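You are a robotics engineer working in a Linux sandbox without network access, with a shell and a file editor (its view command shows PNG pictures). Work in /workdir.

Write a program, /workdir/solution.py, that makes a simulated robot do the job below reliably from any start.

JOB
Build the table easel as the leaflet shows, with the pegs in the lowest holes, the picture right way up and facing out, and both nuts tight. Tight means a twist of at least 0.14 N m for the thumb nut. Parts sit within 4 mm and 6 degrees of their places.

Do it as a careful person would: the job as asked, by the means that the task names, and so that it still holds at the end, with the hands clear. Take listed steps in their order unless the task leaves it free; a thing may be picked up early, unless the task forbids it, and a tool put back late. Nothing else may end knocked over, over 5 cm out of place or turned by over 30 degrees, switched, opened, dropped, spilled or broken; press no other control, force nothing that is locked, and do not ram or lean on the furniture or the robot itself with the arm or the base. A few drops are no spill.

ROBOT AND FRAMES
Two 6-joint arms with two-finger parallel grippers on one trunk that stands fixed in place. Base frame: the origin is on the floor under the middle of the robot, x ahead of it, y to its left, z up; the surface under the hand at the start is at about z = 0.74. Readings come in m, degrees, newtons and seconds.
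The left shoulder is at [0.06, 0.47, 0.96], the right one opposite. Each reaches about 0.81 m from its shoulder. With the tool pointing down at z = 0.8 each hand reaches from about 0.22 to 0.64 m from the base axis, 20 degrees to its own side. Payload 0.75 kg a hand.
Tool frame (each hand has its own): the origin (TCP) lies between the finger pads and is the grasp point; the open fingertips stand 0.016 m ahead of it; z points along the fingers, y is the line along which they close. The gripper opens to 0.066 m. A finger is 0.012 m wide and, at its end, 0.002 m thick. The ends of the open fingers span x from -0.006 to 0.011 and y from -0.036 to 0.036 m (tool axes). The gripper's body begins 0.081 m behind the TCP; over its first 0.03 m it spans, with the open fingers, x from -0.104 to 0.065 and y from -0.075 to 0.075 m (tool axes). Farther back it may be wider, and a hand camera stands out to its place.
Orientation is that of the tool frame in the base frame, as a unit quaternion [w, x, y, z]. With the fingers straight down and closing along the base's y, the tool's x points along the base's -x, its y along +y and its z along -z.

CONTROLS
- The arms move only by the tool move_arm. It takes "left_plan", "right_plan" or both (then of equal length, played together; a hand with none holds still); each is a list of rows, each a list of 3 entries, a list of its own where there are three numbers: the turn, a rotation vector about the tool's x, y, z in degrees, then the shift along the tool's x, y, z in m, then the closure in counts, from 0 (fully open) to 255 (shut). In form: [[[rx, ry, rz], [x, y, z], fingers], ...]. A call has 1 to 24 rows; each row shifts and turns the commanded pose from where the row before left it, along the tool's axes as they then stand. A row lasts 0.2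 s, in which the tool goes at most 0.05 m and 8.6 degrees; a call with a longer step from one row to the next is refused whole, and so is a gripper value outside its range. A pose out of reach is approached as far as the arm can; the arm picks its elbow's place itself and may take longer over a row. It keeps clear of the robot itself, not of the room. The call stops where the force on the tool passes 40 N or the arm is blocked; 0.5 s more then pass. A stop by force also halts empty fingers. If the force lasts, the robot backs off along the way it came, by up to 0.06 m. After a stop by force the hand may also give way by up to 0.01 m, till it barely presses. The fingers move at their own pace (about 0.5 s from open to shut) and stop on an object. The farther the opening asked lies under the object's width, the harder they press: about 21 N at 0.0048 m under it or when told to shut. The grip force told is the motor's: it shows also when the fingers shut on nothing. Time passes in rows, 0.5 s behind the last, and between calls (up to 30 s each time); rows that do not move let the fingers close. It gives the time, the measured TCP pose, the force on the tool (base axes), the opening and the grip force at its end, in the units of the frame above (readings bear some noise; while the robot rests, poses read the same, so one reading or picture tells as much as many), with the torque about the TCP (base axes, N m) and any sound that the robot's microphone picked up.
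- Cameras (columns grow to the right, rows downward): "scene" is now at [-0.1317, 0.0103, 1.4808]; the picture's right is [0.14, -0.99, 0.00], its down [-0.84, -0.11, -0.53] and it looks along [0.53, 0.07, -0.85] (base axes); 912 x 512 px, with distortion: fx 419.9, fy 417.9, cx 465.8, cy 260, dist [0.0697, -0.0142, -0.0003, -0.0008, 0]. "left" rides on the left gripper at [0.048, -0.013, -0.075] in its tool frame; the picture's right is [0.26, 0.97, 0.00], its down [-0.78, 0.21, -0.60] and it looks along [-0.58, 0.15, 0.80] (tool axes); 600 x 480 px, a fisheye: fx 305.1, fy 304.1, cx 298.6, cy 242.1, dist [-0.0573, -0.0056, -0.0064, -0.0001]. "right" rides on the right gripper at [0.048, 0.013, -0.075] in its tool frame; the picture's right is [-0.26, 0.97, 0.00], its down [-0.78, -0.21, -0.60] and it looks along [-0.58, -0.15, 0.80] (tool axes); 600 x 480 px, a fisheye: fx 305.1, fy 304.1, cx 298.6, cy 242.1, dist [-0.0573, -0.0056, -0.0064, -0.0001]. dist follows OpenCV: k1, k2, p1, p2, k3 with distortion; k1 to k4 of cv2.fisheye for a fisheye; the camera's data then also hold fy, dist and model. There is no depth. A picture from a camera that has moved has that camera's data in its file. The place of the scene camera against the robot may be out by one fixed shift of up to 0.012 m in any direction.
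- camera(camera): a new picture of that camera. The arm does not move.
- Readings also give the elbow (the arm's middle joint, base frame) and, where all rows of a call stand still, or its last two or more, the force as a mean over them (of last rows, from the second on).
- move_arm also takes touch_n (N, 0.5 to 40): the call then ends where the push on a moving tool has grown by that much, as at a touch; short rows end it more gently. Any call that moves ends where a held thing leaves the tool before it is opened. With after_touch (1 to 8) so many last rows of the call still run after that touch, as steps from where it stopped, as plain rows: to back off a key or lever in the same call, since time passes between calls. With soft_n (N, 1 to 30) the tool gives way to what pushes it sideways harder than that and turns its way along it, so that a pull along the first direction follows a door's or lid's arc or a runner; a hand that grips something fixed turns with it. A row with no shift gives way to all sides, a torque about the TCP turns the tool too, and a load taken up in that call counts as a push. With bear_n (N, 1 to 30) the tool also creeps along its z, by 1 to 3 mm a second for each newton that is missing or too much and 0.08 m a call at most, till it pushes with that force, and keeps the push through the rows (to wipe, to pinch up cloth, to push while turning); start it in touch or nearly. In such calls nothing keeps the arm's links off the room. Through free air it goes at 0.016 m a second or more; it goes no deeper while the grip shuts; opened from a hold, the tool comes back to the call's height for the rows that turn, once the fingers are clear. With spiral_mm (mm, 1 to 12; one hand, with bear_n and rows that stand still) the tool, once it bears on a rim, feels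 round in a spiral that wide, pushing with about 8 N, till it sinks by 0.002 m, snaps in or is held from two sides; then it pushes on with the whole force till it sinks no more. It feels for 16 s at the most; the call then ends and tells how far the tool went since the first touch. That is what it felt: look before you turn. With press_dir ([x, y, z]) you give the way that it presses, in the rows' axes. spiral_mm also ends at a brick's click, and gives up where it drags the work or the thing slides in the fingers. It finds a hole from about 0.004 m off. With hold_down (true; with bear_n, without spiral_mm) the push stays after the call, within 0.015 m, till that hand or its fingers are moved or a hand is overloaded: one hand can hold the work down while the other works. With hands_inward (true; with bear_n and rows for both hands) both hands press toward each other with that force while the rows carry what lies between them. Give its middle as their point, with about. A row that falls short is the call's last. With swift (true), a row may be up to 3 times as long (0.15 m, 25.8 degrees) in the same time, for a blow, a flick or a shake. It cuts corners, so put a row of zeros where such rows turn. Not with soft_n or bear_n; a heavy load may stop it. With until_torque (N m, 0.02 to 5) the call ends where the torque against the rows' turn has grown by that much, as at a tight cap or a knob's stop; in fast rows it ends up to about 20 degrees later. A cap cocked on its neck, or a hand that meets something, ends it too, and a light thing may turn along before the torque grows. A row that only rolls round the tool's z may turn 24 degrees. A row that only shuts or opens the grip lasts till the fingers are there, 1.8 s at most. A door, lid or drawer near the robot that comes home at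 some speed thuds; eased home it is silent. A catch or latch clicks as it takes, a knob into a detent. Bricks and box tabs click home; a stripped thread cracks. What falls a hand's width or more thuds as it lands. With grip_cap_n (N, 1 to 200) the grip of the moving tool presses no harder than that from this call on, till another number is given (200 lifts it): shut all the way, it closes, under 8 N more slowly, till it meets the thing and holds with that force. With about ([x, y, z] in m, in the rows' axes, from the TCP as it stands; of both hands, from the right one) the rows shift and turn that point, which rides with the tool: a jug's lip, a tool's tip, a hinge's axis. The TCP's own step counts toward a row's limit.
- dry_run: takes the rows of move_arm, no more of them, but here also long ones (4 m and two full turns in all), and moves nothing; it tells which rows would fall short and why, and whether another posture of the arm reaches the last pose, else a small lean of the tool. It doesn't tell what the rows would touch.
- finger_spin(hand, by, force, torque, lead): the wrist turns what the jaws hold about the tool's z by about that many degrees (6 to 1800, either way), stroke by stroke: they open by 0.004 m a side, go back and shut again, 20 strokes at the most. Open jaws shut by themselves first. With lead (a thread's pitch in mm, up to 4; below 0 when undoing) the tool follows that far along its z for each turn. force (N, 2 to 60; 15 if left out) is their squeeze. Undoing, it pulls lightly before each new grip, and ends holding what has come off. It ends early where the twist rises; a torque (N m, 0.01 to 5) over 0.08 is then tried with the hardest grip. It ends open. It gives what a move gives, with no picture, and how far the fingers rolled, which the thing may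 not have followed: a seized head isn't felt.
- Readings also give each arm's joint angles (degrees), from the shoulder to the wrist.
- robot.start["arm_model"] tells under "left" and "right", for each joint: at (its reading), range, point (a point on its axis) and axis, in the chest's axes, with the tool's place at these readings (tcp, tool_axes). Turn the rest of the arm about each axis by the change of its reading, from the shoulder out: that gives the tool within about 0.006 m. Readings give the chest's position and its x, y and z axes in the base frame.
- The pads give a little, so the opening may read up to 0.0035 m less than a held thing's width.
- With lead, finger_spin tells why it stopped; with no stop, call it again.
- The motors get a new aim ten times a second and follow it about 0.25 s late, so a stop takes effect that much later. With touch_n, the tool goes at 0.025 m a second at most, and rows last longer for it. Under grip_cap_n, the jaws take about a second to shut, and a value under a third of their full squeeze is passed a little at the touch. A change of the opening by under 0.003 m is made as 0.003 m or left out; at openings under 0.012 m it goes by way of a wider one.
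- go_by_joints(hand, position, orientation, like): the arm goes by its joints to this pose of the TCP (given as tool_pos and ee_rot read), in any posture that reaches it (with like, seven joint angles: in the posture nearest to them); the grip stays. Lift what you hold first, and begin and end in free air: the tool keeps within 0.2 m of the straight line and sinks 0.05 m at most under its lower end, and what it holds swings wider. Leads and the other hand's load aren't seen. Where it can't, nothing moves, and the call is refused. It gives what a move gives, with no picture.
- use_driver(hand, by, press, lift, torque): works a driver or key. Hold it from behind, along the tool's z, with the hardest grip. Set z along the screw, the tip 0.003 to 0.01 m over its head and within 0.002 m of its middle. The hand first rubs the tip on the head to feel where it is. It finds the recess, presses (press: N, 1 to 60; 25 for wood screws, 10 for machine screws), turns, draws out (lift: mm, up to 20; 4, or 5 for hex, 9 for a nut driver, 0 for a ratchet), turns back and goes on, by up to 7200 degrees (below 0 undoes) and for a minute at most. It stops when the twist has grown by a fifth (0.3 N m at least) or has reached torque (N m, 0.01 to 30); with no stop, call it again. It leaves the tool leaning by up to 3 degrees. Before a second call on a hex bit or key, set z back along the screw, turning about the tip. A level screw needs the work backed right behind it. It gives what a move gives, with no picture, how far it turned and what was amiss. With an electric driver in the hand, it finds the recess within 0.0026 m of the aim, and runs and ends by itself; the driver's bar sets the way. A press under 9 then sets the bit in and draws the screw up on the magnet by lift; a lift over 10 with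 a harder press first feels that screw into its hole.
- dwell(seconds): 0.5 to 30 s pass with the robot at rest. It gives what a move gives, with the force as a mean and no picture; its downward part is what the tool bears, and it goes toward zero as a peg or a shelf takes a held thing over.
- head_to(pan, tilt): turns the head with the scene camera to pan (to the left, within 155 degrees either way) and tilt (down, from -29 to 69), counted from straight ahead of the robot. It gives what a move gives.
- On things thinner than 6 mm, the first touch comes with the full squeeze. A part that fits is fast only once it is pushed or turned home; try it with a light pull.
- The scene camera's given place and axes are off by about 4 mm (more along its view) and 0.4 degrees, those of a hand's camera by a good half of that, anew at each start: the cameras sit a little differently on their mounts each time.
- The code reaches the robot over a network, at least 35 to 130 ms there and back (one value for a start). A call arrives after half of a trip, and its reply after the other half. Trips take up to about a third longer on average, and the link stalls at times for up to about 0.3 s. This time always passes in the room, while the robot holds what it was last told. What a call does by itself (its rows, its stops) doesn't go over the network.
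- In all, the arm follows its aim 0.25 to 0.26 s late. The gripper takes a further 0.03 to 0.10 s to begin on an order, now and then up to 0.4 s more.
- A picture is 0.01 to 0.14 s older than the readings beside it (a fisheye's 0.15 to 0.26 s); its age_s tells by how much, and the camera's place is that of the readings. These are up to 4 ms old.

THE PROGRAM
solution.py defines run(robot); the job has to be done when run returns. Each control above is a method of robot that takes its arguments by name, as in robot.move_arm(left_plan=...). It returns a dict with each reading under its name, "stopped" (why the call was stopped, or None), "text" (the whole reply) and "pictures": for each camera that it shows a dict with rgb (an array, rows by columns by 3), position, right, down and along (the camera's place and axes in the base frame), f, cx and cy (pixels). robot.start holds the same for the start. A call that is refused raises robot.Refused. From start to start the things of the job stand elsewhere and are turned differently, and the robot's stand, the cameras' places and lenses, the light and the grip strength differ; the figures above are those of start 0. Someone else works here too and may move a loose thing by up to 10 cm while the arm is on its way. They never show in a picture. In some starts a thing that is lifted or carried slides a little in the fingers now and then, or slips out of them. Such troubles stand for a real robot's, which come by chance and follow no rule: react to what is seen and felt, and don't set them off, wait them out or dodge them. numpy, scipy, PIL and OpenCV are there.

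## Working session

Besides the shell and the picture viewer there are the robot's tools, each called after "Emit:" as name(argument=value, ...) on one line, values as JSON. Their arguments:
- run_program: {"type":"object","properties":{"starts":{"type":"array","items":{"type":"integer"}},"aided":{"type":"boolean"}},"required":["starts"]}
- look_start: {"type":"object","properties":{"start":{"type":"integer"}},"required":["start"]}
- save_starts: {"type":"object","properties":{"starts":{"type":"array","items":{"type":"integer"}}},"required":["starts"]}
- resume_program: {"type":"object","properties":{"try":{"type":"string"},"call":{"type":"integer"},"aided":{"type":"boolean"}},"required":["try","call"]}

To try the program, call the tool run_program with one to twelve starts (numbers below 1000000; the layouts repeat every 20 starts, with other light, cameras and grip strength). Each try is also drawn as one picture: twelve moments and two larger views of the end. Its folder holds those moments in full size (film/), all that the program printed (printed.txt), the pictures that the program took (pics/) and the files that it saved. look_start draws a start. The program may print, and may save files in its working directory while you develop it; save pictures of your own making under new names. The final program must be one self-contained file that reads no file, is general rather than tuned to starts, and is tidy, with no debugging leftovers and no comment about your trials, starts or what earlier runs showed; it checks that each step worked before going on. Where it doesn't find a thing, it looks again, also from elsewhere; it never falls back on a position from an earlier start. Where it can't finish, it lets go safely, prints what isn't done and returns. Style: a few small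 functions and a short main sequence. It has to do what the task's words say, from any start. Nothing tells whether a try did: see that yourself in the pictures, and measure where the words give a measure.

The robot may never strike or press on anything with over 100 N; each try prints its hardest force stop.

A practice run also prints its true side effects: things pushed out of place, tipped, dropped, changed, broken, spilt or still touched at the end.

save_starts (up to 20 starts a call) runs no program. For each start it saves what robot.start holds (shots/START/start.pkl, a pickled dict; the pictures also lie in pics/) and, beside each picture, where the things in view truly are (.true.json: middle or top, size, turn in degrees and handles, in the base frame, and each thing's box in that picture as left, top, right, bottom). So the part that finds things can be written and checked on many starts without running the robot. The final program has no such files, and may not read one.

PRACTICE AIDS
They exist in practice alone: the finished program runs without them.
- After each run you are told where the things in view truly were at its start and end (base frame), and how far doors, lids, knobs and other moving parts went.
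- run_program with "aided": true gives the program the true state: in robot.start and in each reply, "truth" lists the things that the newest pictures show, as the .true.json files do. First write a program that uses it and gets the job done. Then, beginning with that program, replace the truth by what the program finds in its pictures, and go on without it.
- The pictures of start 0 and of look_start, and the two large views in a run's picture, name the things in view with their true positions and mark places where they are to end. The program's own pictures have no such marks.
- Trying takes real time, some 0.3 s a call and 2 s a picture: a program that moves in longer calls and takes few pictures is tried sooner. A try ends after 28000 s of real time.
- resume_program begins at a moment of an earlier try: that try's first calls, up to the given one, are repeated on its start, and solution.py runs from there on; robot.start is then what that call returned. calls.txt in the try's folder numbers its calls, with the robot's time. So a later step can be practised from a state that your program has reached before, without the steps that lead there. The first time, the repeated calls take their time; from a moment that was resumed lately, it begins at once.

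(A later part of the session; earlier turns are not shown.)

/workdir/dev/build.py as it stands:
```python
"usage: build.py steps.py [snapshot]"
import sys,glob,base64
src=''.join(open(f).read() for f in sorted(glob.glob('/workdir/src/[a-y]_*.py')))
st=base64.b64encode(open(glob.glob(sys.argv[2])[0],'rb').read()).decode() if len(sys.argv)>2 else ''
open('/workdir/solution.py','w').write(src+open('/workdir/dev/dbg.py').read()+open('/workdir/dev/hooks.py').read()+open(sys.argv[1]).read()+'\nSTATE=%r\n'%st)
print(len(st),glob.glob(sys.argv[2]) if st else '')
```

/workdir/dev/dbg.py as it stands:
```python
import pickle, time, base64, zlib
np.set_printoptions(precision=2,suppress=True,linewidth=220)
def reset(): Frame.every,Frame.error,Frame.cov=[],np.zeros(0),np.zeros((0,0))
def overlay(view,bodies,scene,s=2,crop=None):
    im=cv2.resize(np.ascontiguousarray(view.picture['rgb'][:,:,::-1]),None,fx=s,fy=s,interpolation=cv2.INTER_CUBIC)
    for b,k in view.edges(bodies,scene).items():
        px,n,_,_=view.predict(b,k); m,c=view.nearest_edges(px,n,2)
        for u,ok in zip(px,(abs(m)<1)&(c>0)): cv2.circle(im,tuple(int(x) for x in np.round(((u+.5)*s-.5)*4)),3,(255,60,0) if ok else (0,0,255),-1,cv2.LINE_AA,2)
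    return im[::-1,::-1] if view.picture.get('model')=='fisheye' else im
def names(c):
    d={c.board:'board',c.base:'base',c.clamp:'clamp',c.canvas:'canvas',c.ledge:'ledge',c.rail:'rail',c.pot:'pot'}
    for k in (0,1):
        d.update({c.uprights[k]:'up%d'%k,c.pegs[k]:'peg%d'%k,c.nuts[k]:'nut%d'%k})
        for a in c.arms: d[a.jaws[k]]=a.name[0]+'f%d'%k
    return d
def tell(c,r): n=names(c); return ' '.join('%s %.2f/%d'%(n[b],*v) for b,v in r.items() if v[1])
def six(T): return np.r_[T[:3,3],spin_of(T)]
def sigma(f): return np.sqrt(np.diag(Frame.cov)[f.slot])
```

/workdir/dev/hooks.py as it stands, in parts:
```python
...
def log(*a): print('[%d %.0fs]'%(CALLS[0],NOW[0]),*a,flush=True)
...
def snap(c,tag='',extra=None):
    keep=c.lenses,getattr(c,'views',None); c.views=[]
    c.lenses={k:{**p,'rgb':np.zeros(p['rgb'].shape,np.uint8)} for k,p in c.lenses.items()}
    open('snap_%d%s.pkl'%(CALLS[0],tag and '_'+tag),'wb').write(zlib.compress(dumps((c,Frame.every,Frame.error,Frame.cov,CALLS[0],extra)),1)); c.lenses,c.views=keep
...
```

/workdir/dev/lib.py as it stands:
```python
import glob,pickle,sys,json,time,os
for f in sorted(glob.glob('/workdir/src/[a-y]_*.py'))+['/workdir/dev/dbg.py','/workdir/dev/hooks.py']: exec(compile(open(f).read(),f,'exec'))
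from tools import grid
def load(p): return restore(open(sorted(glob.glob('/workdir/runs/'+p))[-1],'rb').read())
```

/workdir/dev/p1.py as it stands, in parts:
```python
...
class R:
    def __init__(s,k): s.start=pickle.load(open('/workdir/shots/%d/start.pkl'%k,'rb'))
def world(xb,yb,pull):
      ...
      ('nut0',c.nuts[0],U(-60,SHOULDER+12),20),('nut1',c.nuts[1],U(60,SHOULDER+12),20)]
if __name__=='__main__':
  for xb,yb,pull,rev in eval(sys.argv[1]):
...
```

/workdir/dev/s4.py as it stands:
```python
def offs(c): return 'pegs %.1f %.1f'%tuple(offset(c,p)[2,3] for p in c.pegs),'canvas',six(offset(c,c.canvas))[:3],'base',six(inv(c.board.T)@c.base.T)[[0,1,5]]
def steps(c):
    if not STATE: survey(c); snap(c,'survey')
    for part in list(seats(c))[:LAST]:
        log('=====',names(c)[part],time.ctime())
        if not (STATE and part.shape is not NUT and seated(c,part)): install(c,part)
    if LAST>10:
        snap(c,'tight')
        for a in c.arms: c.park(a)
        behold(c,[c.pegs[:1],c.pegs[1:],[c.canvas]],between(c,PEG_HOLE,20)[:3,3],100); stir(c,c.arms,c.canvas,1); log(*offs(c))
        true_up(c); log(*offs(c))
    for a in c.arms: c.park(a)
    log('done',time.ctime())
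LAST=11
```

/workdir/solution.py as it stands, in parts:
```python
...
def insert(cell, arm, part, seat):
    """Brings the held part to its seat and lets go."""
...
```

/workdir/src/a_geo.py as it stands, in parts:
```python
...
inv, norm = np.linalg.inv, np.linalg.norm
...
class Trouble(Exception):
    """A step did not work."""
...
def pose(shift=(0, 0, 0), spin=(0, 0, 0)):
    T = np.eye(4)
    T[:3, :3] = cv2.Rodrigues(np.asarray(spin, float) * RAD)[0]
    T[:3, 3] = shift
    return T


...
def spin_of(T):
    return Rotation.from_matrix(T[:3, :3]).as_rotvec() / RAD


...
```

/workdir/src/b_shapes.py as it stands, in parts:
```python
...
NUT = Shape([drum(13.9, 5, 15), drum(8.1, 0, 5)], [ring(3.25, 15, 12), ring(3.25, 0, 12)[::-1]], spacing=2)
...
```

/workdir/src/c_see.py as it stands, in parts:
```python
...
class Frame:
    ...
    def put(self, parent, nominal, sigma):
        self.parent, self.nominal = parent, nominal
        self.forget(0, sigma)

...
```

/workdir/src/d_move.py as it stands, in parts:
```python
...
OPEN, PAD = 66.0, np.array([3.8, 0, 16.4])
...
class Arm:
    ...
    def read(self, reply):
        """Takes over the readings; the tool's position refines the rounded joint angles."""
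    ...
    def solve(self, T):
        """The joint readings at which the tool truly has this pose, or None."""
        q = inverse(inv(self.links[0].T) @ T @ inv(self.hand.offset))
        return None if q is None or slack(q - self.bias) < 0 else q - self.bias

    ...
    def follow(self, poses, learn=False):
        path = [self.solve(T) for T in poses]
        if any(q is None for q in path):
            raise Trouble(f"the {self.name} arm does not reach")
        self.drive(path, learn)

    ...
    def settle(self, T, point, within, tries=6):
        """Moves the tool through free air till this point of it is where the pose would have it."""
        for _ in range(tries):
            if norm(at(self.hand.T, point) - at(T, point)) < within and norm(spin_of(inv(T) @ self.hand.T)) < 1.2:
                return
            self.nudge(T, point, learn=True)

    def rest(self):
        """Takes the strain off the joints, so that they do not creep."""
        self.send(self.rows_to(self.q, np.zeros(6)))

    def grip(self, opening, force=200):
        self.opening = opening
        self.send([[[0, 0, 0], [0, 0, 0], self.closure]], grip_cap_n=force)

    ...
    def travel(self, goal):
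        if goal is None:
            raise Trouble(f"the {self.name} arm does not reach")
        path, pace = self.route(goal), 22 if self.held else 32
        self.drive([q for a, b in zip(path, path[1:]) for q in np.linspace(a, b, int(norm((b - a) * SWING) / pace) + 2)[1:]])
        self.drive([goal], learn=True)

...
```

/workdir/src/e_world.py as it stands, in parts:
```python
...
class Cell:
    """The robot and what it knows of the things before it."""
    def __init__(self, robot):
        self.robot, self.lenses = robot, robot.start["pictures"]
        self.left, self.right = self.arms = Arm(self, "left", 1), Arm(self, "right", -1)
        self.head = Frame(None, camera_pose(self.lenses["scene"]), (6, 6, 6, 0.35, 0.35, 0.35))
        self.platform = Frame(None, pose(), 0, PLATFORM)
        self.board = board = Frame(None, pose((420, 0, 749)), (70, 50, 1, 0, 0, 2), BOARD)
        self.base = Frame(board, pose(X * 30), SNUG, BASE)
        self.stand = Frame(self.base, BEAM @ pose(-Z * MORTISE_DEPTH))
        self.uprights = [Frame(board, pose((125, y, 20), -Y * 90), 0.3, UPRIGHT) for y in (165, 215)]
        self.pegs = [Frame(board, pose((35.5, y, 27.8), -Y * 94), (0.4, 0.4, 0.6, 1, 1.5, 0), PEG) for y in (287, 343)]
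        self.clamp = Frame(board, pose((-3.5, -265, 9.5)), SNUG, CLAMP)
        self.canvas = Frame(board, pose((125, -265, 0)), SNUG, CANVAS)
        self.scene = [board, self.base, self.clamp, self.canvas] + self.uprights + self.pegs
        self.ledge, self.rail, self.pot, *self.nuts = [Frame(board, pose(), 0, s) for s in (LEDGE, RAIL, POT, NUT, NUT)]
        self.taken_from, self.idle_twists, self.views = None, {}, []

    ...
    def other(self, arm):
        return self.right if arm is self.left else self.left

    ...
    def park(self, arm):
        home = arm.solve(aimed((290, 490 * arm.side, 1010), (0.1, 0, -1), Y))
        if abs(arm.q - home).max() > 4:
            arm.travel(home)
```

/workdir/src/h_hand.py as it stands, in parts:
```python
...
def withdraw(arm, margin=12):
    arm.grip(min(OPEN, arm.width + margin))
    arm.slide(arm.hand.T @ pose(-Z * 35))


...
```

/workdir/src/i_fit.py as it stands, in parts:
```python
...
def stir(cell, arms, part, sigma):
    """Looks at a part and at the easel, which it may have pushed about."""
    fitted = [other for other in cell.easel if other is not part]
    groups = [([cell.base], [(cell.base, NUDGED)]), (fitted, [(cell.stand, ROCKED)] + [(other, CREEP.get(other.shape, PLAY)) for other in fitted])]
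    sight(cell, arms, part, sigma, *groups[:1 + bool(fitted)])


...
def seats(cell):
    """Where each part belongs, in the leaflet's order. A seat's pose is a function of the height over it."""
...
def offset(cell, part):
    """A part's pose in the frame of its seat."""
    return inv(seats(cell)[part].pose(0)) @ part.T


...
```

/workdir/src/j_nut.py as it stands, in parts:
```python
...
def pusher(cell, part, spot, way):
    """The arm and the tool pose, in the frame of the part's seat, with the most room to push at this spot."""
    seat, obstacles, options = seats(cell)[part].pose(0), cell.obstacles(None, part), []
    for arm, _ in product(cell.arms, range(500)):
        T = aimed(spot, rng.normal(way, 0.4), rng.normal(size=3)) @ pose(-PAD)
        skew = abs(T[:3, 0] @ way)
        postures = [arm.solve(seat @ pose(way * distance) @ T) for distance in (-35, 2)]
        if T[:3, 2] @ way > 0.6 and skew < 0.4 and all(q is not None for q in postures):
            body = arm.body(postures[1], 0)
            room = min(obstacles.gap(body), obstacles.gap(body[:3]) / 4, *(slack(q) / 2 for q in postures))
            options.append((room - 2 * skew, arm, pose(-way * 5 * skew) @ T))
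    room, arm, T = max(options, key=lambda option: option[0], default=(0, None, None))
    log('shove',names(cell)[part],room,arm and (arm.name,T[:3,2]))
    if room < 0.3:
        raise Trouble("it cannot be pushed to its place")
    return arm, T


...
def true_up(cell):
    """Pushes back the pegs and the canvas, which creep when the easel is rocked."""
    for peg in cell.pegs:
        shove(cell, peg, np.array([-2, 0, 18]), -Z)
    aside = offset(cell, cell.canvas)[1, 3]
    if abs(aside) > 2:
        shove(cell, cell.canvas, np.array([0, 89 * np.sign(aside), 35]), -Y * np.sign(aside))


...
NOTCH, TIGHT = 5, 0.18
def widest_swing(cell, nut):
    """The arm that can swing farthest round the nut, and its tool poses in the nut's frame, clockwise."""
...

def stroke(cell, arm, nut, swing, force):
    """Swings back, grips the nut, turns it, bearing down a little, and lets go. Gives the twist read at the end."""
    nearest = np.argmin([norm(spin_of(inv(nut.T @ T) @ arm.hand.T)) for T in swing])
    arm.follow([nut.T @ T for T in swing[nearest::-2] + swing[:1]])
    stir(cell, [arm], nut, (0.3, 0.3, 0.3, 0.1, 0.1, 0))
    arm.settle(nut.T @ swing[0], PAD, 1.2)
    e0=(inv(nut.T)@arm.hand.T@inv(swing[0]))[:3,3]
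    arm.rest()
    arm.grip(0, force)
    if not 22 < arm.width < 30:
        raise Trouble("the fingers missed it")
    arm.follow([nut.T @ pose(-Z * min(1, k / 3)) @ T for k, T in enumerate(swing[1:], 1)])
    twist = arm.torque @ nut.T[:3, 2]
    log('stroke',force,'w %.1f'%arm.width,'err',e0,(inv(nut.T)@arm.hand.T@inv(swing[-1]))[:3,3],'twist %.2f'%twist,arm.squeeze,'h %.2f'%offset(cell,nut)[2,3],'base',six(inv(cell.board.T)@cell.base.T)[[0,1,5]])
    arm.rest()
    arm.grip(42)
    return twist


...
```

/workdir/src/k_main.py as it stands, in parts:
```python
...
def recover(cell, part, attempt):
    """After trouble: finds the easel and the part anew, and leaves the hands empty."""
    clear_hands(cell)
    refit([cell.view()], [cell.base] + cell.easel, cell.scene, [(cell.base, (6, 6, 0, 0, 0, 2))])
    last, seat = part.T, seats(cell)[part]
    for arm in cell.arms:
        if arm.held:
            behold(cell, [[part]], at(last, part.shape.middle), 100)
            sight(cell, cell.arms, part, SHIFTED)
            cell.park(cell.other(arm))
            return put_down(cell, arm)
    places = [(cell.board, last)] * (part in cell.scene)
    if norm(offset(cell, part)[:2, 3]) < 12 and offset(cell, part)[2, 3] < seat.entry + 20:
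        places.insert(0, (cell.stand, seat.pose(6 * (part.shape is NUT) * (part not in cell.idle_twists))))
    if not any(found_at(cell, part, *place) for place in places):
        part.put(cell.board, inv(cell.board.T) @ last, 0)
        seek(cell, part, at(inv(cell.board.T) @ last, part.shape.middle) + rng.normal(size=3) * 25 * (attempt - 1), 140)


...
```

```bash
cd /workdir; python - <<'E'
def sub(f,a,b,n=1):
    s=open(f).read(); assert s.count(a)>=1,(f,a); open(f,'w').write(s.replace(a,b) if n==0 else s.replace(a,b,n))
sub('src/e_world.py',"self.taken_from, self.idle_twists, self.views = None, {}, []","self.taken_from, self.views = None, []")
s=open('src/j_nut.py').read()
i=s.index('def stroke(')
s=s[:i]+'''def sweep(arm, nut, swing):
    """Goes through the swing, bearing down a little. Gives the twist that is read at its end."""
    arm.follow([nut.T @ pose(-Z * min(1, k / 3)) @ T for k, T in enumerate(swing[1:], 1)])
    return arm.torque @ nut.T[:3, 2]


def stroke(cell, arm, nut, swing, force):
    """Swings back, grips the nut, turns it and lets go. Gives the twist."""
    nearest = np.argmin([norm(spin_of(inv(nut.T @ T) @ arm.hand.T)) for T in swing])
    arm.follow([nut.T @ T for T in swing[nearest::-1]])
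    stir(cell, [arm], nut, (0.3, 0.3, 0.3, 0.1, 0.1, 0))
    arm.settle(nut.T @ swing[0], PAD, 1.2)
    e0=(inv(nut.T)@arm.hand.T@inv(swing[0]))[:3,3]
    arm.rest()
    arm.grip(0, force)
    if not 22 < arm.width < 30:
        raise Trouble("the fingers missed it")
    twist = sweep(arm, nut, swing)
    log('stroke',force,'w %.1f'%arm.width,'err',e0,(inv(nut.T)@arm.hand.T@inv(swing[-1]))[:3,3],'twist %.2f'%twist,arm.squeeze,'h %.2f'%offset(cell,nut)[2,3],'base',six(inv(cell.board.T)@cell.base.T)[[0,1,5]])
    arm.rest()
    arm.grip(42)
    return twist


def tighten(cell, nut):
    """Runs a nut down with a light grip, then tightens it with short, hard strokes."""
    arm, swing = widest_swing(cell, nut)
    cell.park(cell.other(arm))
    arm.grip(42)
    arm.travel(arm.solve(nut.T @ swing[0] @ pose(-Z * 25)))
    stir(cell, [arm], nut, 0.3)
    arm.settle(nut.T @ swing[0], PAD, 2)
    idle = [sweep(arm, nut, swing)]
    log('swing',arm.name,len(swing),idle)
    for _ in range(4500 // (NOTCH * len(swing))):
        twist = stroke(cell, arm, nut, swing, 8)
        if offset(cell, nut)[2, 3] > 1.5:
            idle.append(twist)
        elif twist - np.median(idle) > 0.06:
            snap(cell,'seated',(swing,))
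            if any(stroke(cell, arm, nut, swing[-7:], 200) - np.median(idle) > TIGHT for _ in range(2)):
                return withdraw(arm, 0)
    raise Trouble("it does not get tight")
'''
open('src/j_nut.py','w').write(s)
sub('src/k_main.py','''    places = [(cell.board, last)] * (part in cell.scene)
    if norm(offset(cell, part)[:2, 3]) < 12 and offset(cell, part)[2, 3] < seat.entry + 20:
        places.insert(0, (cell.stand, seat.pose(6 * (part.shape is NUT) * (part not in cell.idle_twists))))
''','''    places = [(part.parent, last)] * (part in cell.scene)
    if norm(offset(cell, part)[:2, 3]) < 12:
        places.append((cell.stand, seat.pose(6 * (part.shape is NUT))))
''')
E
cat > dev/p4.py <<'E'
from lib import *
import pickle
class R:
    def __init__(s,k): s.start=pickle.load(open('/workdir/shots/%d/start.pkl'%k,'rb'))
def world(xb,yb,n=11):
    reset(); c=Cell(R(0)); c.board.put(None,pose((xb,yb,749)),0)
    for p,T in ((c.ledge,pose((-85.7,-265,0))),(c.rail,pose((60,-265,9))),(c.pot,pose((100,380,0))),(c.nuts[0],pose((-120,280,0))),(c.nuts[1],pose((-40,370,0)))):
        p.put(c.board,T,0); c.scene.append(p)
    for p,s in list(seats(c).items())[:n]: p.put(c.stand,inv(c.stand.T)@s.pose(0),0)
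    return c
if __name__=='__main__':
  for xb,yb in ((489,-50),(489,50),(439,0),(389,50),(339,50),(339,-50),(339,0)):
    c=world(xb,yb); print('==',xb,yb); t=time.time()
    for part,spot,way in [(p,np.array([-2,0,18]),-Z) for p in c.pegs]+[(c.canvas,np.array([0,89*s,35]),-Y*s) for s in (1,-1)]:
        try: pusher(c,part,spot,way)
        except Trouble: print('  FAIL')
    for n in c.nuts:
        a,sw=widest_swing(c,n); print(a.name,len(sw),sw[0][2,2].round(2))
    print('%.0fs'%(time.time()-t))
E
cd dev; OMP_NUM_THREADS=1 python p4.py
```

```text
== 489 -50
[0 0s] shove peg0 0.13359192090109223 ('right', array([ 0.12,  0.15, -0.98]))
  FAIL
[0 0s] shove peg1 0.3804979093175836 ('left', array([-0.06, -0.1 , -0.99]))
[0 0s] shove canvas 7.459622284647044 ('left', array([ 0.4 , -0.91, -0.13]))
[0 0s] shove canvas 7.49153448016762 ('right', array([ 0.49,  0.87, -0.13]))
right 23 -0.5
left 16 -0.41
6s
== 489 50
[0 0s] shove peg0 0.8590112505077682 ('left', array([-0.09, -0.12, -0.99]))
[0 0s] shove peg1 1.2225811305295224 ('left', array([-0.09,  0.03, -0.99]))
[0 0s] shove canvas 7.471203471546501 ('left', array([ 0.22, -0.92, -0.33]))
[0 0s] shove canvas 7.408542644177543 ('right', array([ 0.5 ,  0.84, -0.2 ]))
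right 16 -0.41
left 23 -0.5
5s
== 439 0
[0 0s] shove peg0 0.99135111374442 ('right', array([ 0.19,  0.36, -0.91]))
[0 0s] shove peg1 1.0043557440187723 ('left', array([-0.06,  0.07, -1.  ]))
[0 0s] shove canvas 7.492813744848654 ('left', array([-0.03, -1.  ,  0.04]))
[0 0s] shove canvas 7.475394980656971 ('right', array([ 0.08,  0.95, -0.3 ]))
right 24 -0.5
left 24 -0.5
6s
== 389 50
[0 0s] shove peg0 0.7684705297737029 ('left', array([-0.08,  0.06, -0.99]))
[0 0s] shove peg1 1.2127496939963867 ('left', array([-0.07,  0.07, -0.99]))
[0 0s] shove canvas 7.498280613663253 ('left', array([-0.16, -0.9 , -0.41]))
[0 0s] shove canvas 7.495653028424131 ('right', array([ 0.05,  1.  , -0.07]))
right 24 -0.5
left 25 -0.87
6s
== 339 50
[0 0s] shove peg0 0.5011433880433834 ('right', array([-0.09, -0.1 , -0.99]))
[0 0s] shove peg1 0.19948607327359844 ('left', array([-0.09, -0.08, -0.99]))
  FAIL
[0 0s] shove canvas 7.4973911033100675 ('left', array([ 0.03, -0.99, -0.14]))
[0 0s] shove canvas 7.49407653785223 ('right', array([ 0.32,  0.94, -0.06]))
right 25 -0.67
left 25 -0.91
7s
== 339 -50
[0 0s] shove peg0 0.649617119434366 ('right', array([-0.11,  0.04, -0.99]))
[0 0s] shove peg1 0.8482458811776125 ('right', array([-0.09,  0.06, -0.99]))
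[0 0s] shove canvas 7.492854143558274 ('left', array([ 0.05, -0.98, -0.18]))
[0 0s] shove canvas 7.49492330442697 ('right', array([ 0.08,  1.  , -0.04]))
right 25 -0.91
left 25 -0.67
7s
== 339 0
[0 0s] shove peg0 0.03010049813213661 ('left', array([-0.15, -0.04, -0.99]))
  FAIL
[0 0s] shove peg1 0.5353572679006993 ('right', array([-0.1 ,  0.16, -0.98]))
[0 0s] shove canvas 7.494126646850337 ('left', array([ 0.13, -0.95, -0.28]))
[0 0s] shove canvas 7.483790021811928 ('right', array([ 0.01,  0.98, -0.19]))
right 25 -0.87
left 25 -0.87
7s
```

```bash
cd /workdir; sed -i 's/np.array(\[-2, 0, 18\])/np.array([-4.5, 0, 18])/; s/rng.normal(way, 0.4)/rng.normal(way, 0.3)/; s/range(500)):/range(900)):/' src/j_nut.py; sed -i 's/np.array(\[-2,0,18\])/np.array([-4.5,0,18])/; s/arm.name,T\[:3,2\]/arm.name,T[:3,2],T[:3,0]/' dev/p4.py src/j_nut.py; cd dev; OMP_NUM_THREADS=1 python p4.py | grep -v canvas
```

```text
== 489 -50
[0 0s] shove peg0 2.1662984408349106 ('right', array([ 0.02,  0.2 , -0.98]), array([-1.  , -0.01, -0.02]))
[0 0s] shove peg1 2.145532394768103 ('left', array([-0.  , -0.11, -0.99]), array([-1.  , -0.03,  0.01]))
right 23 -0.5
left 16 -0.41
10s
== 489 50
[0 0s] shove peg0 1.9226565094603982 ('left', array([-0.15, -0.05, -0.99]), array([ 0.01, -1.  ,  0.05]))
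[0 0s] shove peg1 1.7303350154594364 ('left', array([-0.11,  0.04, -0.99]), array([-0.01,  1.  ,  0.04]))
right 16 -0.41
left 23 -0.5
9s
== 439 0
[0 0s] shove peg0 2.3088449476710973 ('right', array([ 0.01, -0.06, -1.  ]), array([-1.  , -0.05, -0.  ]))
[0 0s] shove peg1 1.9856925195051929 ('left', array([ 0.03, -0.2 , -0.98]), array([-1.  , -0.07, -0.02]))
right 24 -0.5
left 24 -0.5
9s
== 389 50
[0 0s] shove peg0 1.7388409667844198 ('right', array([-0.17, -0.08, -0.98]), array([ 0.15, -0.99,  0.05]))
[0 0s] shove peg1 1.3966653532833688 ('left', array([-0.14,  0.01, -0.99]), array([-0.19, -0.98,  0.02]))
right 24 -0.5
left 25 -0.87
11s
== 339 50
[0 0s] shove peg0 2.28289992043002 ('right', array([-0.16, -0.02, -0.99]), array([-0.01, -1.  ,  0.02]))
[0 0s] shove peg1 1.4291889964626074 ('left', array([-0.19,  0.16, -0.97]), array([0.12, 0.98, 0.14]))
right 25 -0.67
left 25 -0.91
12s
== 339 -50
[0 0s] shove peg0 1.2684174513957636 ('right', array([-0.22, -0.  , -0.98]), array([ 0.03,  1.  , -0.01]))
[0 0s] shove peg1 2.098534684413973 ('left', array([-0.15,  0.1 , -0.98]), array([-0.02, -0.99, -0.1 ]))
right 25 -0.91
left 25 -0.67
12s
== 339 0
[0 0s] shove peg0 1.7375362216067456 ('right', array([-0.13, -0.06, -0.99]), array([ 0.05,  1.  , -0.06]))
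[0 0s] shove peg1 1.5518422564193213 ('right', array([-0.15, -0.01, -0.99]), array([-0.14,  0.99,  0.01]))
right 25 -0.87
left 25 -0.87
12s
```

```bash
cd /workdir/dev; python build.py s4.py; python -c "import ast;ast.parse(open('/workdir/solution.py').read())"; python -m pyflakes ../solution.py 2>/dev/null | head
```

```text
0 
```

Emit:
run_program(starts=[0,3])

```text
start 0: the program ran to its end; ended at 4146 s after 2874 calls; force stops 1, the hardest at 40 N; side effects: easel nut1 is still touched; picture: runs/024_start0/film.png
truly, at the start (base frame, m): easel upright middle [0.328, 0.215, 0.769], turned -90.0 degrees; ledge peg middle [0.378, 0.393, 0.777], turned -90.0 degrees; easel upright middle [0.328, 0.265, 0.769], turned -90.0 degrees; ledge peg middle [0.378, 0.337, 0.777], turned -90.0 degrees; canvas ledge middle [0.243, -0.215, 0.761], turned -90.0 degrees; flower canvas middle [0.464, -0.215, 0.812], turned -90.0 degrees; canvas clamp bar middle [0.327, -0.215, 0.762], turned -90.0 degrees; easel head rail middle [0.369, -0.235, 0.76], turned 92.0 degrees; blue dipper pot middle [0.445, 0.326, 0.772], turned 108.0 degrees; thumb nut middle [0.315, 0.319, 0.756], turned 177.0 degrees; thumb nut middle [0.325, 0.414, 0.756], turned 87.0 degrees; easel base middle [0.369, 0.05, 0.776], turned -90.0 degrees; easel work board middle [0.339, 0.05, 0.764], turned -90.0 degrees; easel leaflet middle [0.629, 0.321, 0.873], turned -95.0 degrees; blue tray middle [0.599, -0.135, 0.752], turned -90.0 degrees
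truly, at the end (base frame, m): easel upright middle [0.407, -0.007, 0.897], turned 91.0 degrees; easel upright middle [0.404, 0.113, 0.897], turned 91.0 degrees; ledge peg middle [0.369, -0.008, 0.825], turned -101.0 degrees; canvas ledge middle [0.387, 0.053, 0.848], turned -90.0 degrees; flower canvas middle [0.392, 0.051, 0.915], turned -89.0 degrees; canvas clamp bar middle [0.41, 0.053, 0.981], turned -89.0 degrees; easel head rail middle [0.425, 0.054, 1.016], turned -89.0 degrees; blue dipper pot middle [0.293, 0.051, 0.779], turned 15.0 degrees; thumb nut middle [0.427, -0.006, 1.029], turned -50.0 degrees; thumb nut middle [0.425, 0.119, 1.053], turned 132.0 degrees; easel base middle [0.374, 0.053, 0.776], turned -89.0 degrees; easel work board middle [0.34, 0.051, 0.764], turned -90.0 degrees; easel leaflet middle [0.629, 0.321, 0.873], turned -95.0 degrees; blue tray middle [0.599, -0.135, 0.752], turned -90.0 degrees
een 9.8 [-0.31 -0.44] [-1.83 -1.29  0.47] base [33.59  0.26  1.18]
[2857 4128s]    at 9.8 [-0.31 -0.44]
[2858 4131s] !! None ['hardest press of base, trunk or arm so far: 39 N', 'stops so far: 2, the hardest at 40 N']
[2858 4131s]    fk 10.1 [-0.54 -0.36]
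[2859 4132s] !! None ['hardest press of base, trunk or arm so far: 39 N', 'stops so far: 2, the hardest at 40 N']
[2860 4132s] !! None ['hardest press of base, trunk or arm so far: 39 N', 'stops so far: 2, the hardest at 40 N']
[2862 4132s] look ['l', 'r'] base 0.84 easel 0.86 nut1 0.91
[2862 4132s]    seen 9.7 [ 0.17 -0.6 ] [-1.77 -1.11  0.21] base [33.52  0.37  1.26]
[2862 4132s]    at 9.7 [ 0.17 -0.6 ]
[2863 4136s] !! None ['hardest press of base, trunk or arm so far: 39 N', 'stops so far: 2, the hardest at 40 N']
[2863 4136s]    fk 9.7 [ 0.18 -0.59]
[2864 4136s] !! None ['hardest press of base, trunk or arm so far: 39 N', 'stops so far: 2, the hardest at 40 N']
[2865 4137s] !! None ['hardest press of base, trunk or arm so far: 39 N', 'stops so far: 2, the hardest at 40 N']
[2867 4137s] look ['l', 'r'] base 0.85 easel 0.83 nut1 0.90
[2867 4137s]    seen 9.8 [-0.19 -0.71] [-2.09 -1.9   0.87] base [33.28  0.37  1.08]
[2867 4137s]    at 9.8 [-0.19 -0.71]
[2868 4140s] !! None ['hardest press of base, trunk or arm so far: 39 N', 'stops so far: 2, the hardest at 40 N']
[2868 4140s]    fk 10.2 [-0.16 -0.23]
[2869 4141s] !! None ['hardest press of base, trunk or arm so far: 39 N', 'stops so far: 2, the hardest at 40 N']
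[2870 4142s] !! None ['hardest press of base, trunk or arm so far: 39 N', 'stops so far: 2, the hardest at 40 N']
[2872 4142s] look ['l', 'r'] base 0.90 easel 0.86 nut1 0.90
[2872 4142s]    seen 9.8 [ 0.01 -0.3 ] [-1.37 -0.94  0.18] base [33.39  0.48  1.24]
[2873 4145s] !! None ['hardest press of base, trunk or arm so far: 39 N', 'stops so far: 2, the hardest at 40 N']
[2874 4146s] !! None ['hardest press of base, trunk or arm so far: 39 N', 'stops so far: 2, the hardest at 40 N']
Trouble with a thumb nut: a part does not go in.
Traceback (most recent call last):
  File "solution.py", line 1484, in run
    try: steps(c)
         ~~~~~^^^
  File "solution.py", line 1492, in steps
    if not (STATE and part.shape is not NUT and seated(c,part)): install(c,part)
                                                                 ~~~~~~~^^^^^^^^
  File "solution.py", line 1409, in install
    raise Trouble(f"{NAMES[part.shape]} and what follows it")
<run_path>.Trouble: a thumb nut and what follows it

start 3: the program ran to its end; ended at 819 s after 479 calls; force stops 0; side effects: none; picture: runs/024_start3/film.png
truly, at the start (base frame, m): easel upright middle [0.428, 0.115, 0.769], turned -90.0 degrees; ledge peg middle [0.478, 0.293, 0.777], turned -90.0 degrees; easel upright middle [0.428, 0.165, 0.769], turned -90.0 degrees; ledge peg middle [0.478, 0.237, 0.777], turned -90.0 degrees; canvas ledge middle [0.312, -0.313, 0.761], turned 93.0 degrees; flower canvas middle [0.564, -0.315, 0.812], turned -90.0 degrees; canvas clamp bar middle [0.427, -0.315, 0.762], turned -90.0 degrees; easel head rail middle [0.499, -0.315, 0.764], turned -90.0 degrees; blue dipper pot middle [0.435, 0.367, 0.768], turned -60.0 degrees; thumb nut middle [0.311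, 0.259, 0.756], turned 78.0 degrees; thumb nut middle [0.358, 0.36, 0.751], turned 43.0 degrees; easel base middle [0.469, -0.05, 0.776], turned -90.0 degrees; easel work board middle [0.439, -0.05, 0.764], turned -90.0 degrees
truly, at the end (base frame, m): easel upright middle [0.501, -0.111, 0.897], turned -90.0 degrees; ledge peg middle [0.478, 0.293, 0.776], turned -89.0 degrees; easel upright middle [0.501, 0.009, 0.897], turned 90.0 degrees; ledge peg middle [0.472, 0.172, 0.757], turned 97.0 degrees; canvas ledge middle [0.313, -0.313, 0.761], turned 93.0 degrees; flower canvas middle [0.564, -0.315, 0.812], turned -90.0 degrees; canvas clamp bar middle [0.428, -0.315, 0.762], turned -90.0 degrees; easel head rail middle [0.499, -0.315, 0.764], turned -90.0 degrees; blue dipper pot middle [0.39, -0.051, 0.779], turned -160.0 degrees; thumb nut middle [0.312, 0.259, 0.756], turned 78.0 degrees; thumb nut middle [0.358, 0.36, 0.751], turned 43.0 degrees; easel base middle [0.469, -0.051, 0.776], turned -90.0 degrees; easel work board middle [0.439, -0.05, 0.764], turned -90.0 degrees; easel leaflet middle [0.758, 0.176, 0.873], turned -94.0 degrees; blue tray middle [0.699, -0.235, 0.752], turned -90.0 degrees
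  0.03]
[300 468s] look ['l', 'r'] base 0.83 up0+pot 0.85 up1 0.84
[300 468s]    seen 6.7 [-0.27  0.37] [ 0.13 -0.05 -0.36] base [29.87 -0.36 -0.18]
[301 470s]    fk -0.2 [ 0.31 -0.29]
[305 472s] look ['l', 'r'] base 0.80 up0+pot 0.85 up1 0.84
[305 472s]    seen -0.2 [0.13 0.31] [ 0.26  0.08 -0.33] base [29.9  -0.49 -0.2 ]
[312 479s] look ['l', 'r'] base 0.82 up0+pot 0.87 up1 0.84
[312 479s] final 0.1 [-0.46  0.   -0.  ] [ 0.02  0.66 -0.65] base [29.78 -0.55  0.23 -0.02  0.17 -0.26]
[312 479s] ===== peg0 Mon Dec 28 06:51:19 2026
[312 479s] plan peg0 16.519222405712004 [('left', array([-3.,  1.,  8.]), array([-0.7,  0.2, -0.7]))]
[321 501s] look ['l'] peg0 0.76
[324 504s] look ['l'] peg0 0.68
[333 513s] look ['l'] peg0 0.56
[344 540s] look ['l', 'r'] base 0.74 easel 0.86 peg0 0.30
Trouble with a peg: a part is not where it was.
[357 564s] look ['l', 'r'] peg0 0.28
Trouble with a peg: a part is not where it was.
[370 584s] look ['l', 'r'] peg0 0.47
Trouble with a peg: it cannot be put down.
[383 605s] look ['l', 'r'] peg0 0.43
Trouble with a peg: a part is not where it was.
[395 624s] look ['l', 'r'] peg0 0.38
Trouble with a peg: a part is not where it was.
[408 648s] look ['l', 'r'] peg0 0.55
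[417 677s] look ['l'] peg0 0.59
[422 685s] plan peg0 16.23111505758365 [('left', array([-3.,  1.,  8.]), array([-0.7,  0.2, -0.7]))]
[429 701s] look ['l'] peg0 0.32
Trouble with a peg: a part is not where it was.
[448 745s] look ['l', 'r'] peg0 0.09
[456 762s] look ['r'] 
[461 772s] look ['r'] 
[461 772s] locate peg0 0.58 [-165.32    9.97    7.94  -52.91   64.48   59.91]
[465 780s] look ['r'] 
[465 780s] locate peg0 0.58 [-161.21  -44.84    7.27   91.43   49.57 -100.17]
[469 790s] look ['r'] 
[469 790s] locate peg0 0.58 [-159.51  -39.45   21.     65.14   41.6  -120.16]
[474 804s] look ['r'] 
[474 804s] locate peg0 0.58 [  98.71 -137.5    15.94   45.74  103.02  -32.95]
[479 819s] look ['r'] 
[479 819s] locate peg0 0.58 [  95.39 -118.29    4.69   15.6    80.03  -22.77]
Trouble with a peg: it is not to be found.
Traceback (most recent call last):
  File "solution.py", line 1484, in run
    try: steps(c)
         ~~~~~^^^
  File "solution.py", line 1492, in steps
    if not (STATE and part.shape is not NUT and seated(c,part)): install(c,part)
                                                                 ~~~~~~~^^^^^^^^
  File "solution.py", line 1409, in install
    raise Trouble(f"{NAMES[part.shape]} and what follows it")
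<run_path>.Trouble: a peg and what follows it
```

```bash
cd /workdir; grep -v '!! None' runs/024_start0/printed.txt | grep -E '=====|plan|Trouble|final|!!|swing|stroke|locate' | cut -c1-220
```

```text
[69 149s] locate ledge 0.78 [ -84.84 -265.36   -0.28    0.19   -1.14   -0.35]
[69 149s] locate rail 0.86 [  35.15 -285.05   13.57  125.8     2.65 -126.84]
[69 149s] locate pot 0.75 [105.72 281.2   -2.8    0.95  -1.08   0.62]
[69 149s] locate nut0 0.64 [ 54.77 412.26  11.5   67.6   67.69 -70.2 ]
[69 149s] locate nut1 0.58 [-158.77  461.24   -2.6    80.72   -2.63 -150.43]
[76 183s] !! stopped in row 1 (left hand): the arm was blocked; the commanded pose is now the measured one ['the left forearm leant on something, up to 46 N', 'hardest press of base, trunk or arm so far: 39 N', 'stops so
[81 196s] locate nut1 0.82 [-14.31 364.92   0.99   0.09   0.33   0.11]
[81 196s] ===== pot Mon Dec 28 06:43:46 2026
[81 196s] plan pot 8.82866097334905 [('left', array([ 1., -0., 29.]), array([ 0.3, -0. , -1. ]))]
[144 279s] final 0.8 [-0.68  0.63  0.  ] [-0.65  0.53 -0.22] base [29.8  -0.    0.19 -0.07  0.02 -0.19]
[144 279s] ===== up0 Mon Dec 28 06:45:41 2026
[144 279s] plan up0 9.485512588389042 [('left', array([ -5.,   0., 134.]), array([-1. ,  0. , -0.3]))]
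[233 389s] final 0.2 [-0.29 -0.15 -0.  ] [ 0.11  0.67 -0.74] base [29.79  1.02  0.24 -0.07  0.   -0.32]
[233 389s] ===== up1 Mon Dec 28 06:48:42 2026
[233 389s] plan up1 8.824245754061721 [('left', array([ -5.,   0., 134.]), array([-1. ,  0. , -0.3]))]
[308 492s] final 0.2 [-0.28 -0.05  0.  ] [ 0.08  0.6  -0.74] base [30.19  0.77  0.22 -0.08 -0.01 -0.27]
[308 492s] ===== peg0 Mon Dec 28 06:51:15 2026
[308 492s] plan peg0 18.407378540200902 [('left', array([-4.,  1., 10.]), array([-0.9,  0.2, -0.3]))]
[384 593s] final 1.2 [0.64 0.19 0.  ] [-0.08 -2.12  3.69] base [34.82  0.57  0.23 -0.06 -0.    0.68]
[384 593s] ===== peg1 Mon Dec 28 06:53:55 2026
[384 593s] plan peg1 13.42772530922517 [('left', array([-3.,  2., 10.]), array([-0.8,  0.5, -0.3]))]
[458 702s] final 0.7 [ 0.39 -1.41  0.  ] [-2.88 -2.48 -0.63] base [34.74  0.96  0.17 -0.06 -0.01  0.72]
[458 702s] ===== ledge Mon Dec 28 06:56:31 2026
[458 702s] plan ledge 30.361943543678066 [('right', array([-10.,   0.,   6.]), array([ 0.,  0., -1.])), ('left', array([-10.,  27.,   8.]), array([ 0. , -1. , -0.3]))]
Trouble with the ledge: the left arm does not reach.
[527 842s] plan ledge 24.12760420244922 [('right', array([-10.,   1.,   6.]), array([ 0. ,  0.3, -1. ])), ('left', array([-10.,  42.,   8.]), array([ 0. , -0.9, -0.4]))]
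Trouble with the ledge: the fingers missed a part.
[559 912s] plan ledge 27.04457872740169 [('right', array([-10., -91.,   6.]), array([ 0. , -0.3, -1. ])), ('left', array([-10.,  27.,   8.]), array([ 0. , -1. , -0.3]))]
Trouble with the ledge: no free way for the left arm.
[610 1040s] plan ledge 26.501911259031775 [('right', array([-10., -91.,   6.]), array([ 0. , -0.3, -1. ])), ('left', array([-10.,  27.,   8.]), array([ 0. , -1. , -0.3]))]
Trouble with the ledge: no free way for the left arm.
[651 1126s] plan ledge 27.879817467797434 [('right', array([-10., -75.,   6.]), array([ 0.,  0., -1.])), ('left', array([-10.,  27.,   8.]), array([ 0. , -1. , -0.3]))]
[766 1320s] final -0.3 [ 0.44  0.07 -0.  ] [ 0.41 -2.34  0.41] base [34.16  0.52  0.17 -0.06 -0.01  1.11]
[766 1320s] ===== canvas Mon Dec 28 07:08:51 2026
[766 1320s] plan canvas 15.196382083422579 [('right', array([  0., -77., 110.]), array([ 0. ,  0.9, -0.5]))]
[826 1408s] final 0.5 [-0.56  0.33  0.  ] [-0.34  0.94 -0.45] base [34.21  1.01  0.16 -0.06 -0.02  0.91]
[826 1408s] ===== clamp Mon Dec 28 07:11:00 2026
[826 1408s] plan clamp 22.993106941538755 [('right', array([ -8., -74.,   4.]), array([ 0. ,  0.5, -0.9]))]
Trouble with the clamp bar: the fingers missed a part.
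[877 1508s] locate clamp 0.86 [ -47.52 -270.98    7.45   -3.09    1.71   61.74]
[877 1508s] plan clamp 17.24592401188673 [('right', array([ -8., -28.,   5.]), array([ 0. ,  0.7, -0.7]))]
[941 1598s] final 0.2 [0.48 0.05 0.  ] [ 0.04  0.05 -0.02] base [34.83  1.75  0.09 -0.06 -0.04  1.06]
[941 1598s] ===== rail Mon Dec 28 07:14:42 2026
[941 1598s] plan rail 24.494050295460028 [('right', array([4., 1., 6.]), array([1. , 0.3, 0. ])), ('left', array([ 0., 25.,  6.]), array([-0. , -1. ,  0.3]))]
[1037 1746s] final -0.3 [ 0.72 -0.61 -0.  ] [-0.08 -0.83  0.53] base [34.4   0.05  0.1  -0.07 -0.03  0.89]
[1037 1746s] ===== nut0 Mon Dec 28 07:17:31 2026
[1037 1746s] plan nut0 11.416227144776224 [('left', array([ 4., -0., 10.]), array([ 1. , -0. , -0.2]))]
Trouble with a thumb nut: a part is not where it was.
[1074 1833s] !! stopped in row 6 (left hand): the force on the tool passed its limit at 40 N (the readings are from after the stop); the commanded pose is now the measured one ['hardest press of base, trunk or arm so far
[1082 1845s] locate nut0 0.58 [ 36.95 361.66  13.5  -14.24  89.18  14.24]
[1087 1858s] locate nut0 0.8 [-23.86 269.7    0.38  -0.06   0.07   0.23]
[1087 1858s] plan nut0 14.71719703790551 [('left', array([1., 3., 8.]), array([ 0.2,  0.7, -0.7]))]
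[1144 1943s] final 6.4 [-0.06  0.25  0.  ] [ 0.13 -0.22  0.3 ] base [33.67  1.45  0.09 -0.07 -0.04  0.92]
[1158 1980s] swing right 25 [np.float64(0.16769284824859315)]
[1167 1998s] stroke 8 w 26.4 err [-0.9   0.11 -0.29] [-0.91 -0.32 -0.73] twist 0.19 7.7 h 6.39 base [34.6   1.53  0.84]
[1180 2021s] stroke 8 w 27.5 err [ 0.49 -0.48  0.96] [-2.55 -0.25 -0.07] twist 0.15 7.9 h 6.08 base [34.44  1.41  0.88]
[1195 2045s] stroke 8 w 25.8 err [-0.22 -0.54  0.06] [-1.14  0.38 -1.41] twist 0.19 6.4 h 5.65 base [34.43  1.45  0.92]
[1211 2070s] stroke 8 w 27.3 err [0.47 0.04 0.72] [-1.43  0.68 -2.49] twist 0.19 8.0 h 5.38 base [34.61  1.23  0.88]
[1227 2095s] stroke 8 w 27.0 err [-0.08 -0.05 -2.15] [-1.57 -0.18 -3.88] twist 0.20 7.4 h 4.96 base [34.57  1.31  0.87]
[1239 2117s] stroke 8 w 25.5 err [-0.22 -0.42  0.35] [-1.63 -0.62 -0.83] twist 0.18 8.1 h 4.56 base [34.67  1.48  0.93]
[1251 2138s] stroke 8 w 27.3 err [-0.1   0.01 -0.5 ] [-1.3   0.77 -2.11] twist 0.18 7.9 h 4.31 base [34.68  1.48  0.84]
[1266 2162s] stroke 8 w 27.0 err [ 0.6   0.11 -0.88] [-1.3   0.64 -2.23] twist 0.17 7.6 h 3.99 base [34.65  1.43  0.86]
[1278 2184s] stroke 8 w 26.1 err [-0.63  0.6   0.35] [-0.03 -0.24 -1.28] twist 0.23 6.9 h 3.66 base [34.52  1.53  0.77]
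[1290 2206s] stroke 8 w 27.5 err [-0.02  0.39 -0.92] [-0.64 -0.19 -3.6 ] twist 0.20 8.1 h 3.27 base [34.53  1.44  0.82]
[1305 2230s] stroke 8 w 25.5 err [-0.64 -0.32  0.59] [-1.77  0.83 -0.77] twist 0.16 8.1 h 2.92 base [34.47  1.42  0.82]
[1321 2255s] stroke 8 w 27.3 err [-0.33  1.07  0.92] [ 0.8   0.66 -0.57] twist 0.19 7.9 h 2.60 base [34.41  1.52  0.8 ]
[1332 2276s] stroke 8 w 25.5 err [0.57 0.18 0.08] [-0.95  0.5  -4.48] twist 0.18 7.2 h 2.27 base [34.48  1.54  0.76]
[1348 2300s] stroke 8 w 27.3 err [-2.06  1.6  -3.19] [-0.45 -0.97 -1.96] twist 0.19 8.2 h 1.96 base [34.46  1.36  0.85]
[1360 2321s] stroke 8 w 25.8 err [ 0.02 -0.1   0.54] [-0.68  0.36 -0.76] twist 0.22 6.5 h 1.69 base [34.54  1.16  0.97]
[1372 2343s] stroke 8 w 27.3 err [-0.31 -0.17 -0.4 ] [-1.94  0.81 -2.46] twist 0.14 7.6 h 1.34 base [34.63  1.32  0.93]
[1383 2363s] stroke 8 w 25.5 err [-0.04  0.57 -0.9 ] [0.88 0.75 1.4 ] twist 0.18 7.9 h 1.02 base [34.38  1.19  0.87]
[1399 2388s] stroke 8 w 27.3 err [-1.08 -0.52  5.38] [0.19 0.71 2.59] twist 0.18 8.4 h 0.74 base [34.4   1.22  0.84]
[1415 2412s] stroke 8 w 25.8 err [-0.46  0.54  1.72] [-0.57  1.2   0.66] twist 0.19 7.8 h 0.34 base [34.39  1.32  0.81]
[1431 2438s] stroke 8 w 27.3 err [-0.83 -0.21  2.91] [ 0.89 -0.11 -3.05] twist 0.25 6.9 h 0.01 base [34.39  1.27  0.79]
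[1444 2453s] stroke 200 w 27.0 err [-0.56  0.22  0.21] [ 0.26 -0.29 -1.06] twist 0.39 21.0 h -0.11 base [35.04  1.51  1.12]
[1448 2458s] ===== nut1 Mon Dec 28 07:32:10 2026
[1448 2458s] plan nut1 11.879895200301588 [('left', array([-1., -3.,  8.]), array([-0.2, -0.6, -0.7]))]
Trouble with a thumb nut: a part does not go in.
[1733 2786s] plan nut1 12.985764934954794 [('left', array([ 1., -3.,  8.]), array([ 0.2, -0.6, -0.7]))]
[1835 2898s] final 3.0 [-0.31  1.65  0.  ] [-13.49  -3.02  -0.19] base [33.38  1.92 -0.03 -0.08 -0.03  0.75]
Trouble with a thumb nut: it does not sit right.
[1857 2946s] plan nut1 10.803097008896923 [('left', array([ 4., -1., 11.]), array([ 1. , -0.3, -0. ]))]
[1908 3020s] final 2.0 [-0.01  0.78 -0.  ] [-15.86  -3.61   0.73] base [33.53  1.89 -0.04 -0.08 -0.03  1.07]
Trouble with a thumb nut: it does not sit right.
[1928 3062s] plan nut1 10.430837321535321 [('left', array([ 4., -1., 11.]), array([ 1. , -0.3, -0. ]))]
[1994 3166s] final 5.0 [-0.44  1.51  0.  ] [-39.04  -0.81   3.17] base [33.6   1.41 -0.04 -0.09 -0.03  0.95]
Trouble with a thumb nut: it does not sit right.
[2013 3206s] plan nut1 10.517733044085634 [('left', array([-1., -4.,  9.]), array([-0.2, -0.9, -0.4]))]
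Trouble with a thumb nut: a part does not go in.
[2299 3524s] plan nut1 10.751299681953686 [('left', array([ 1., -4., 10.]), array([ 0.2, -0.9, -0.3]))]
Trouble with a thumb nut: a part does not go in.
[2596 3864s] plan nut1 10.579395230664076 [('left', array([ 2., -3.,  9.]), array([ 0.4, -0.8, -0.5]))]
Trouble with a thumb nut: a part does not go in.
    raise Trouble(f"{NAMES[part.shape]} and what follows it")
<run_path>.Trouble: a thumb nut and what follows it
```

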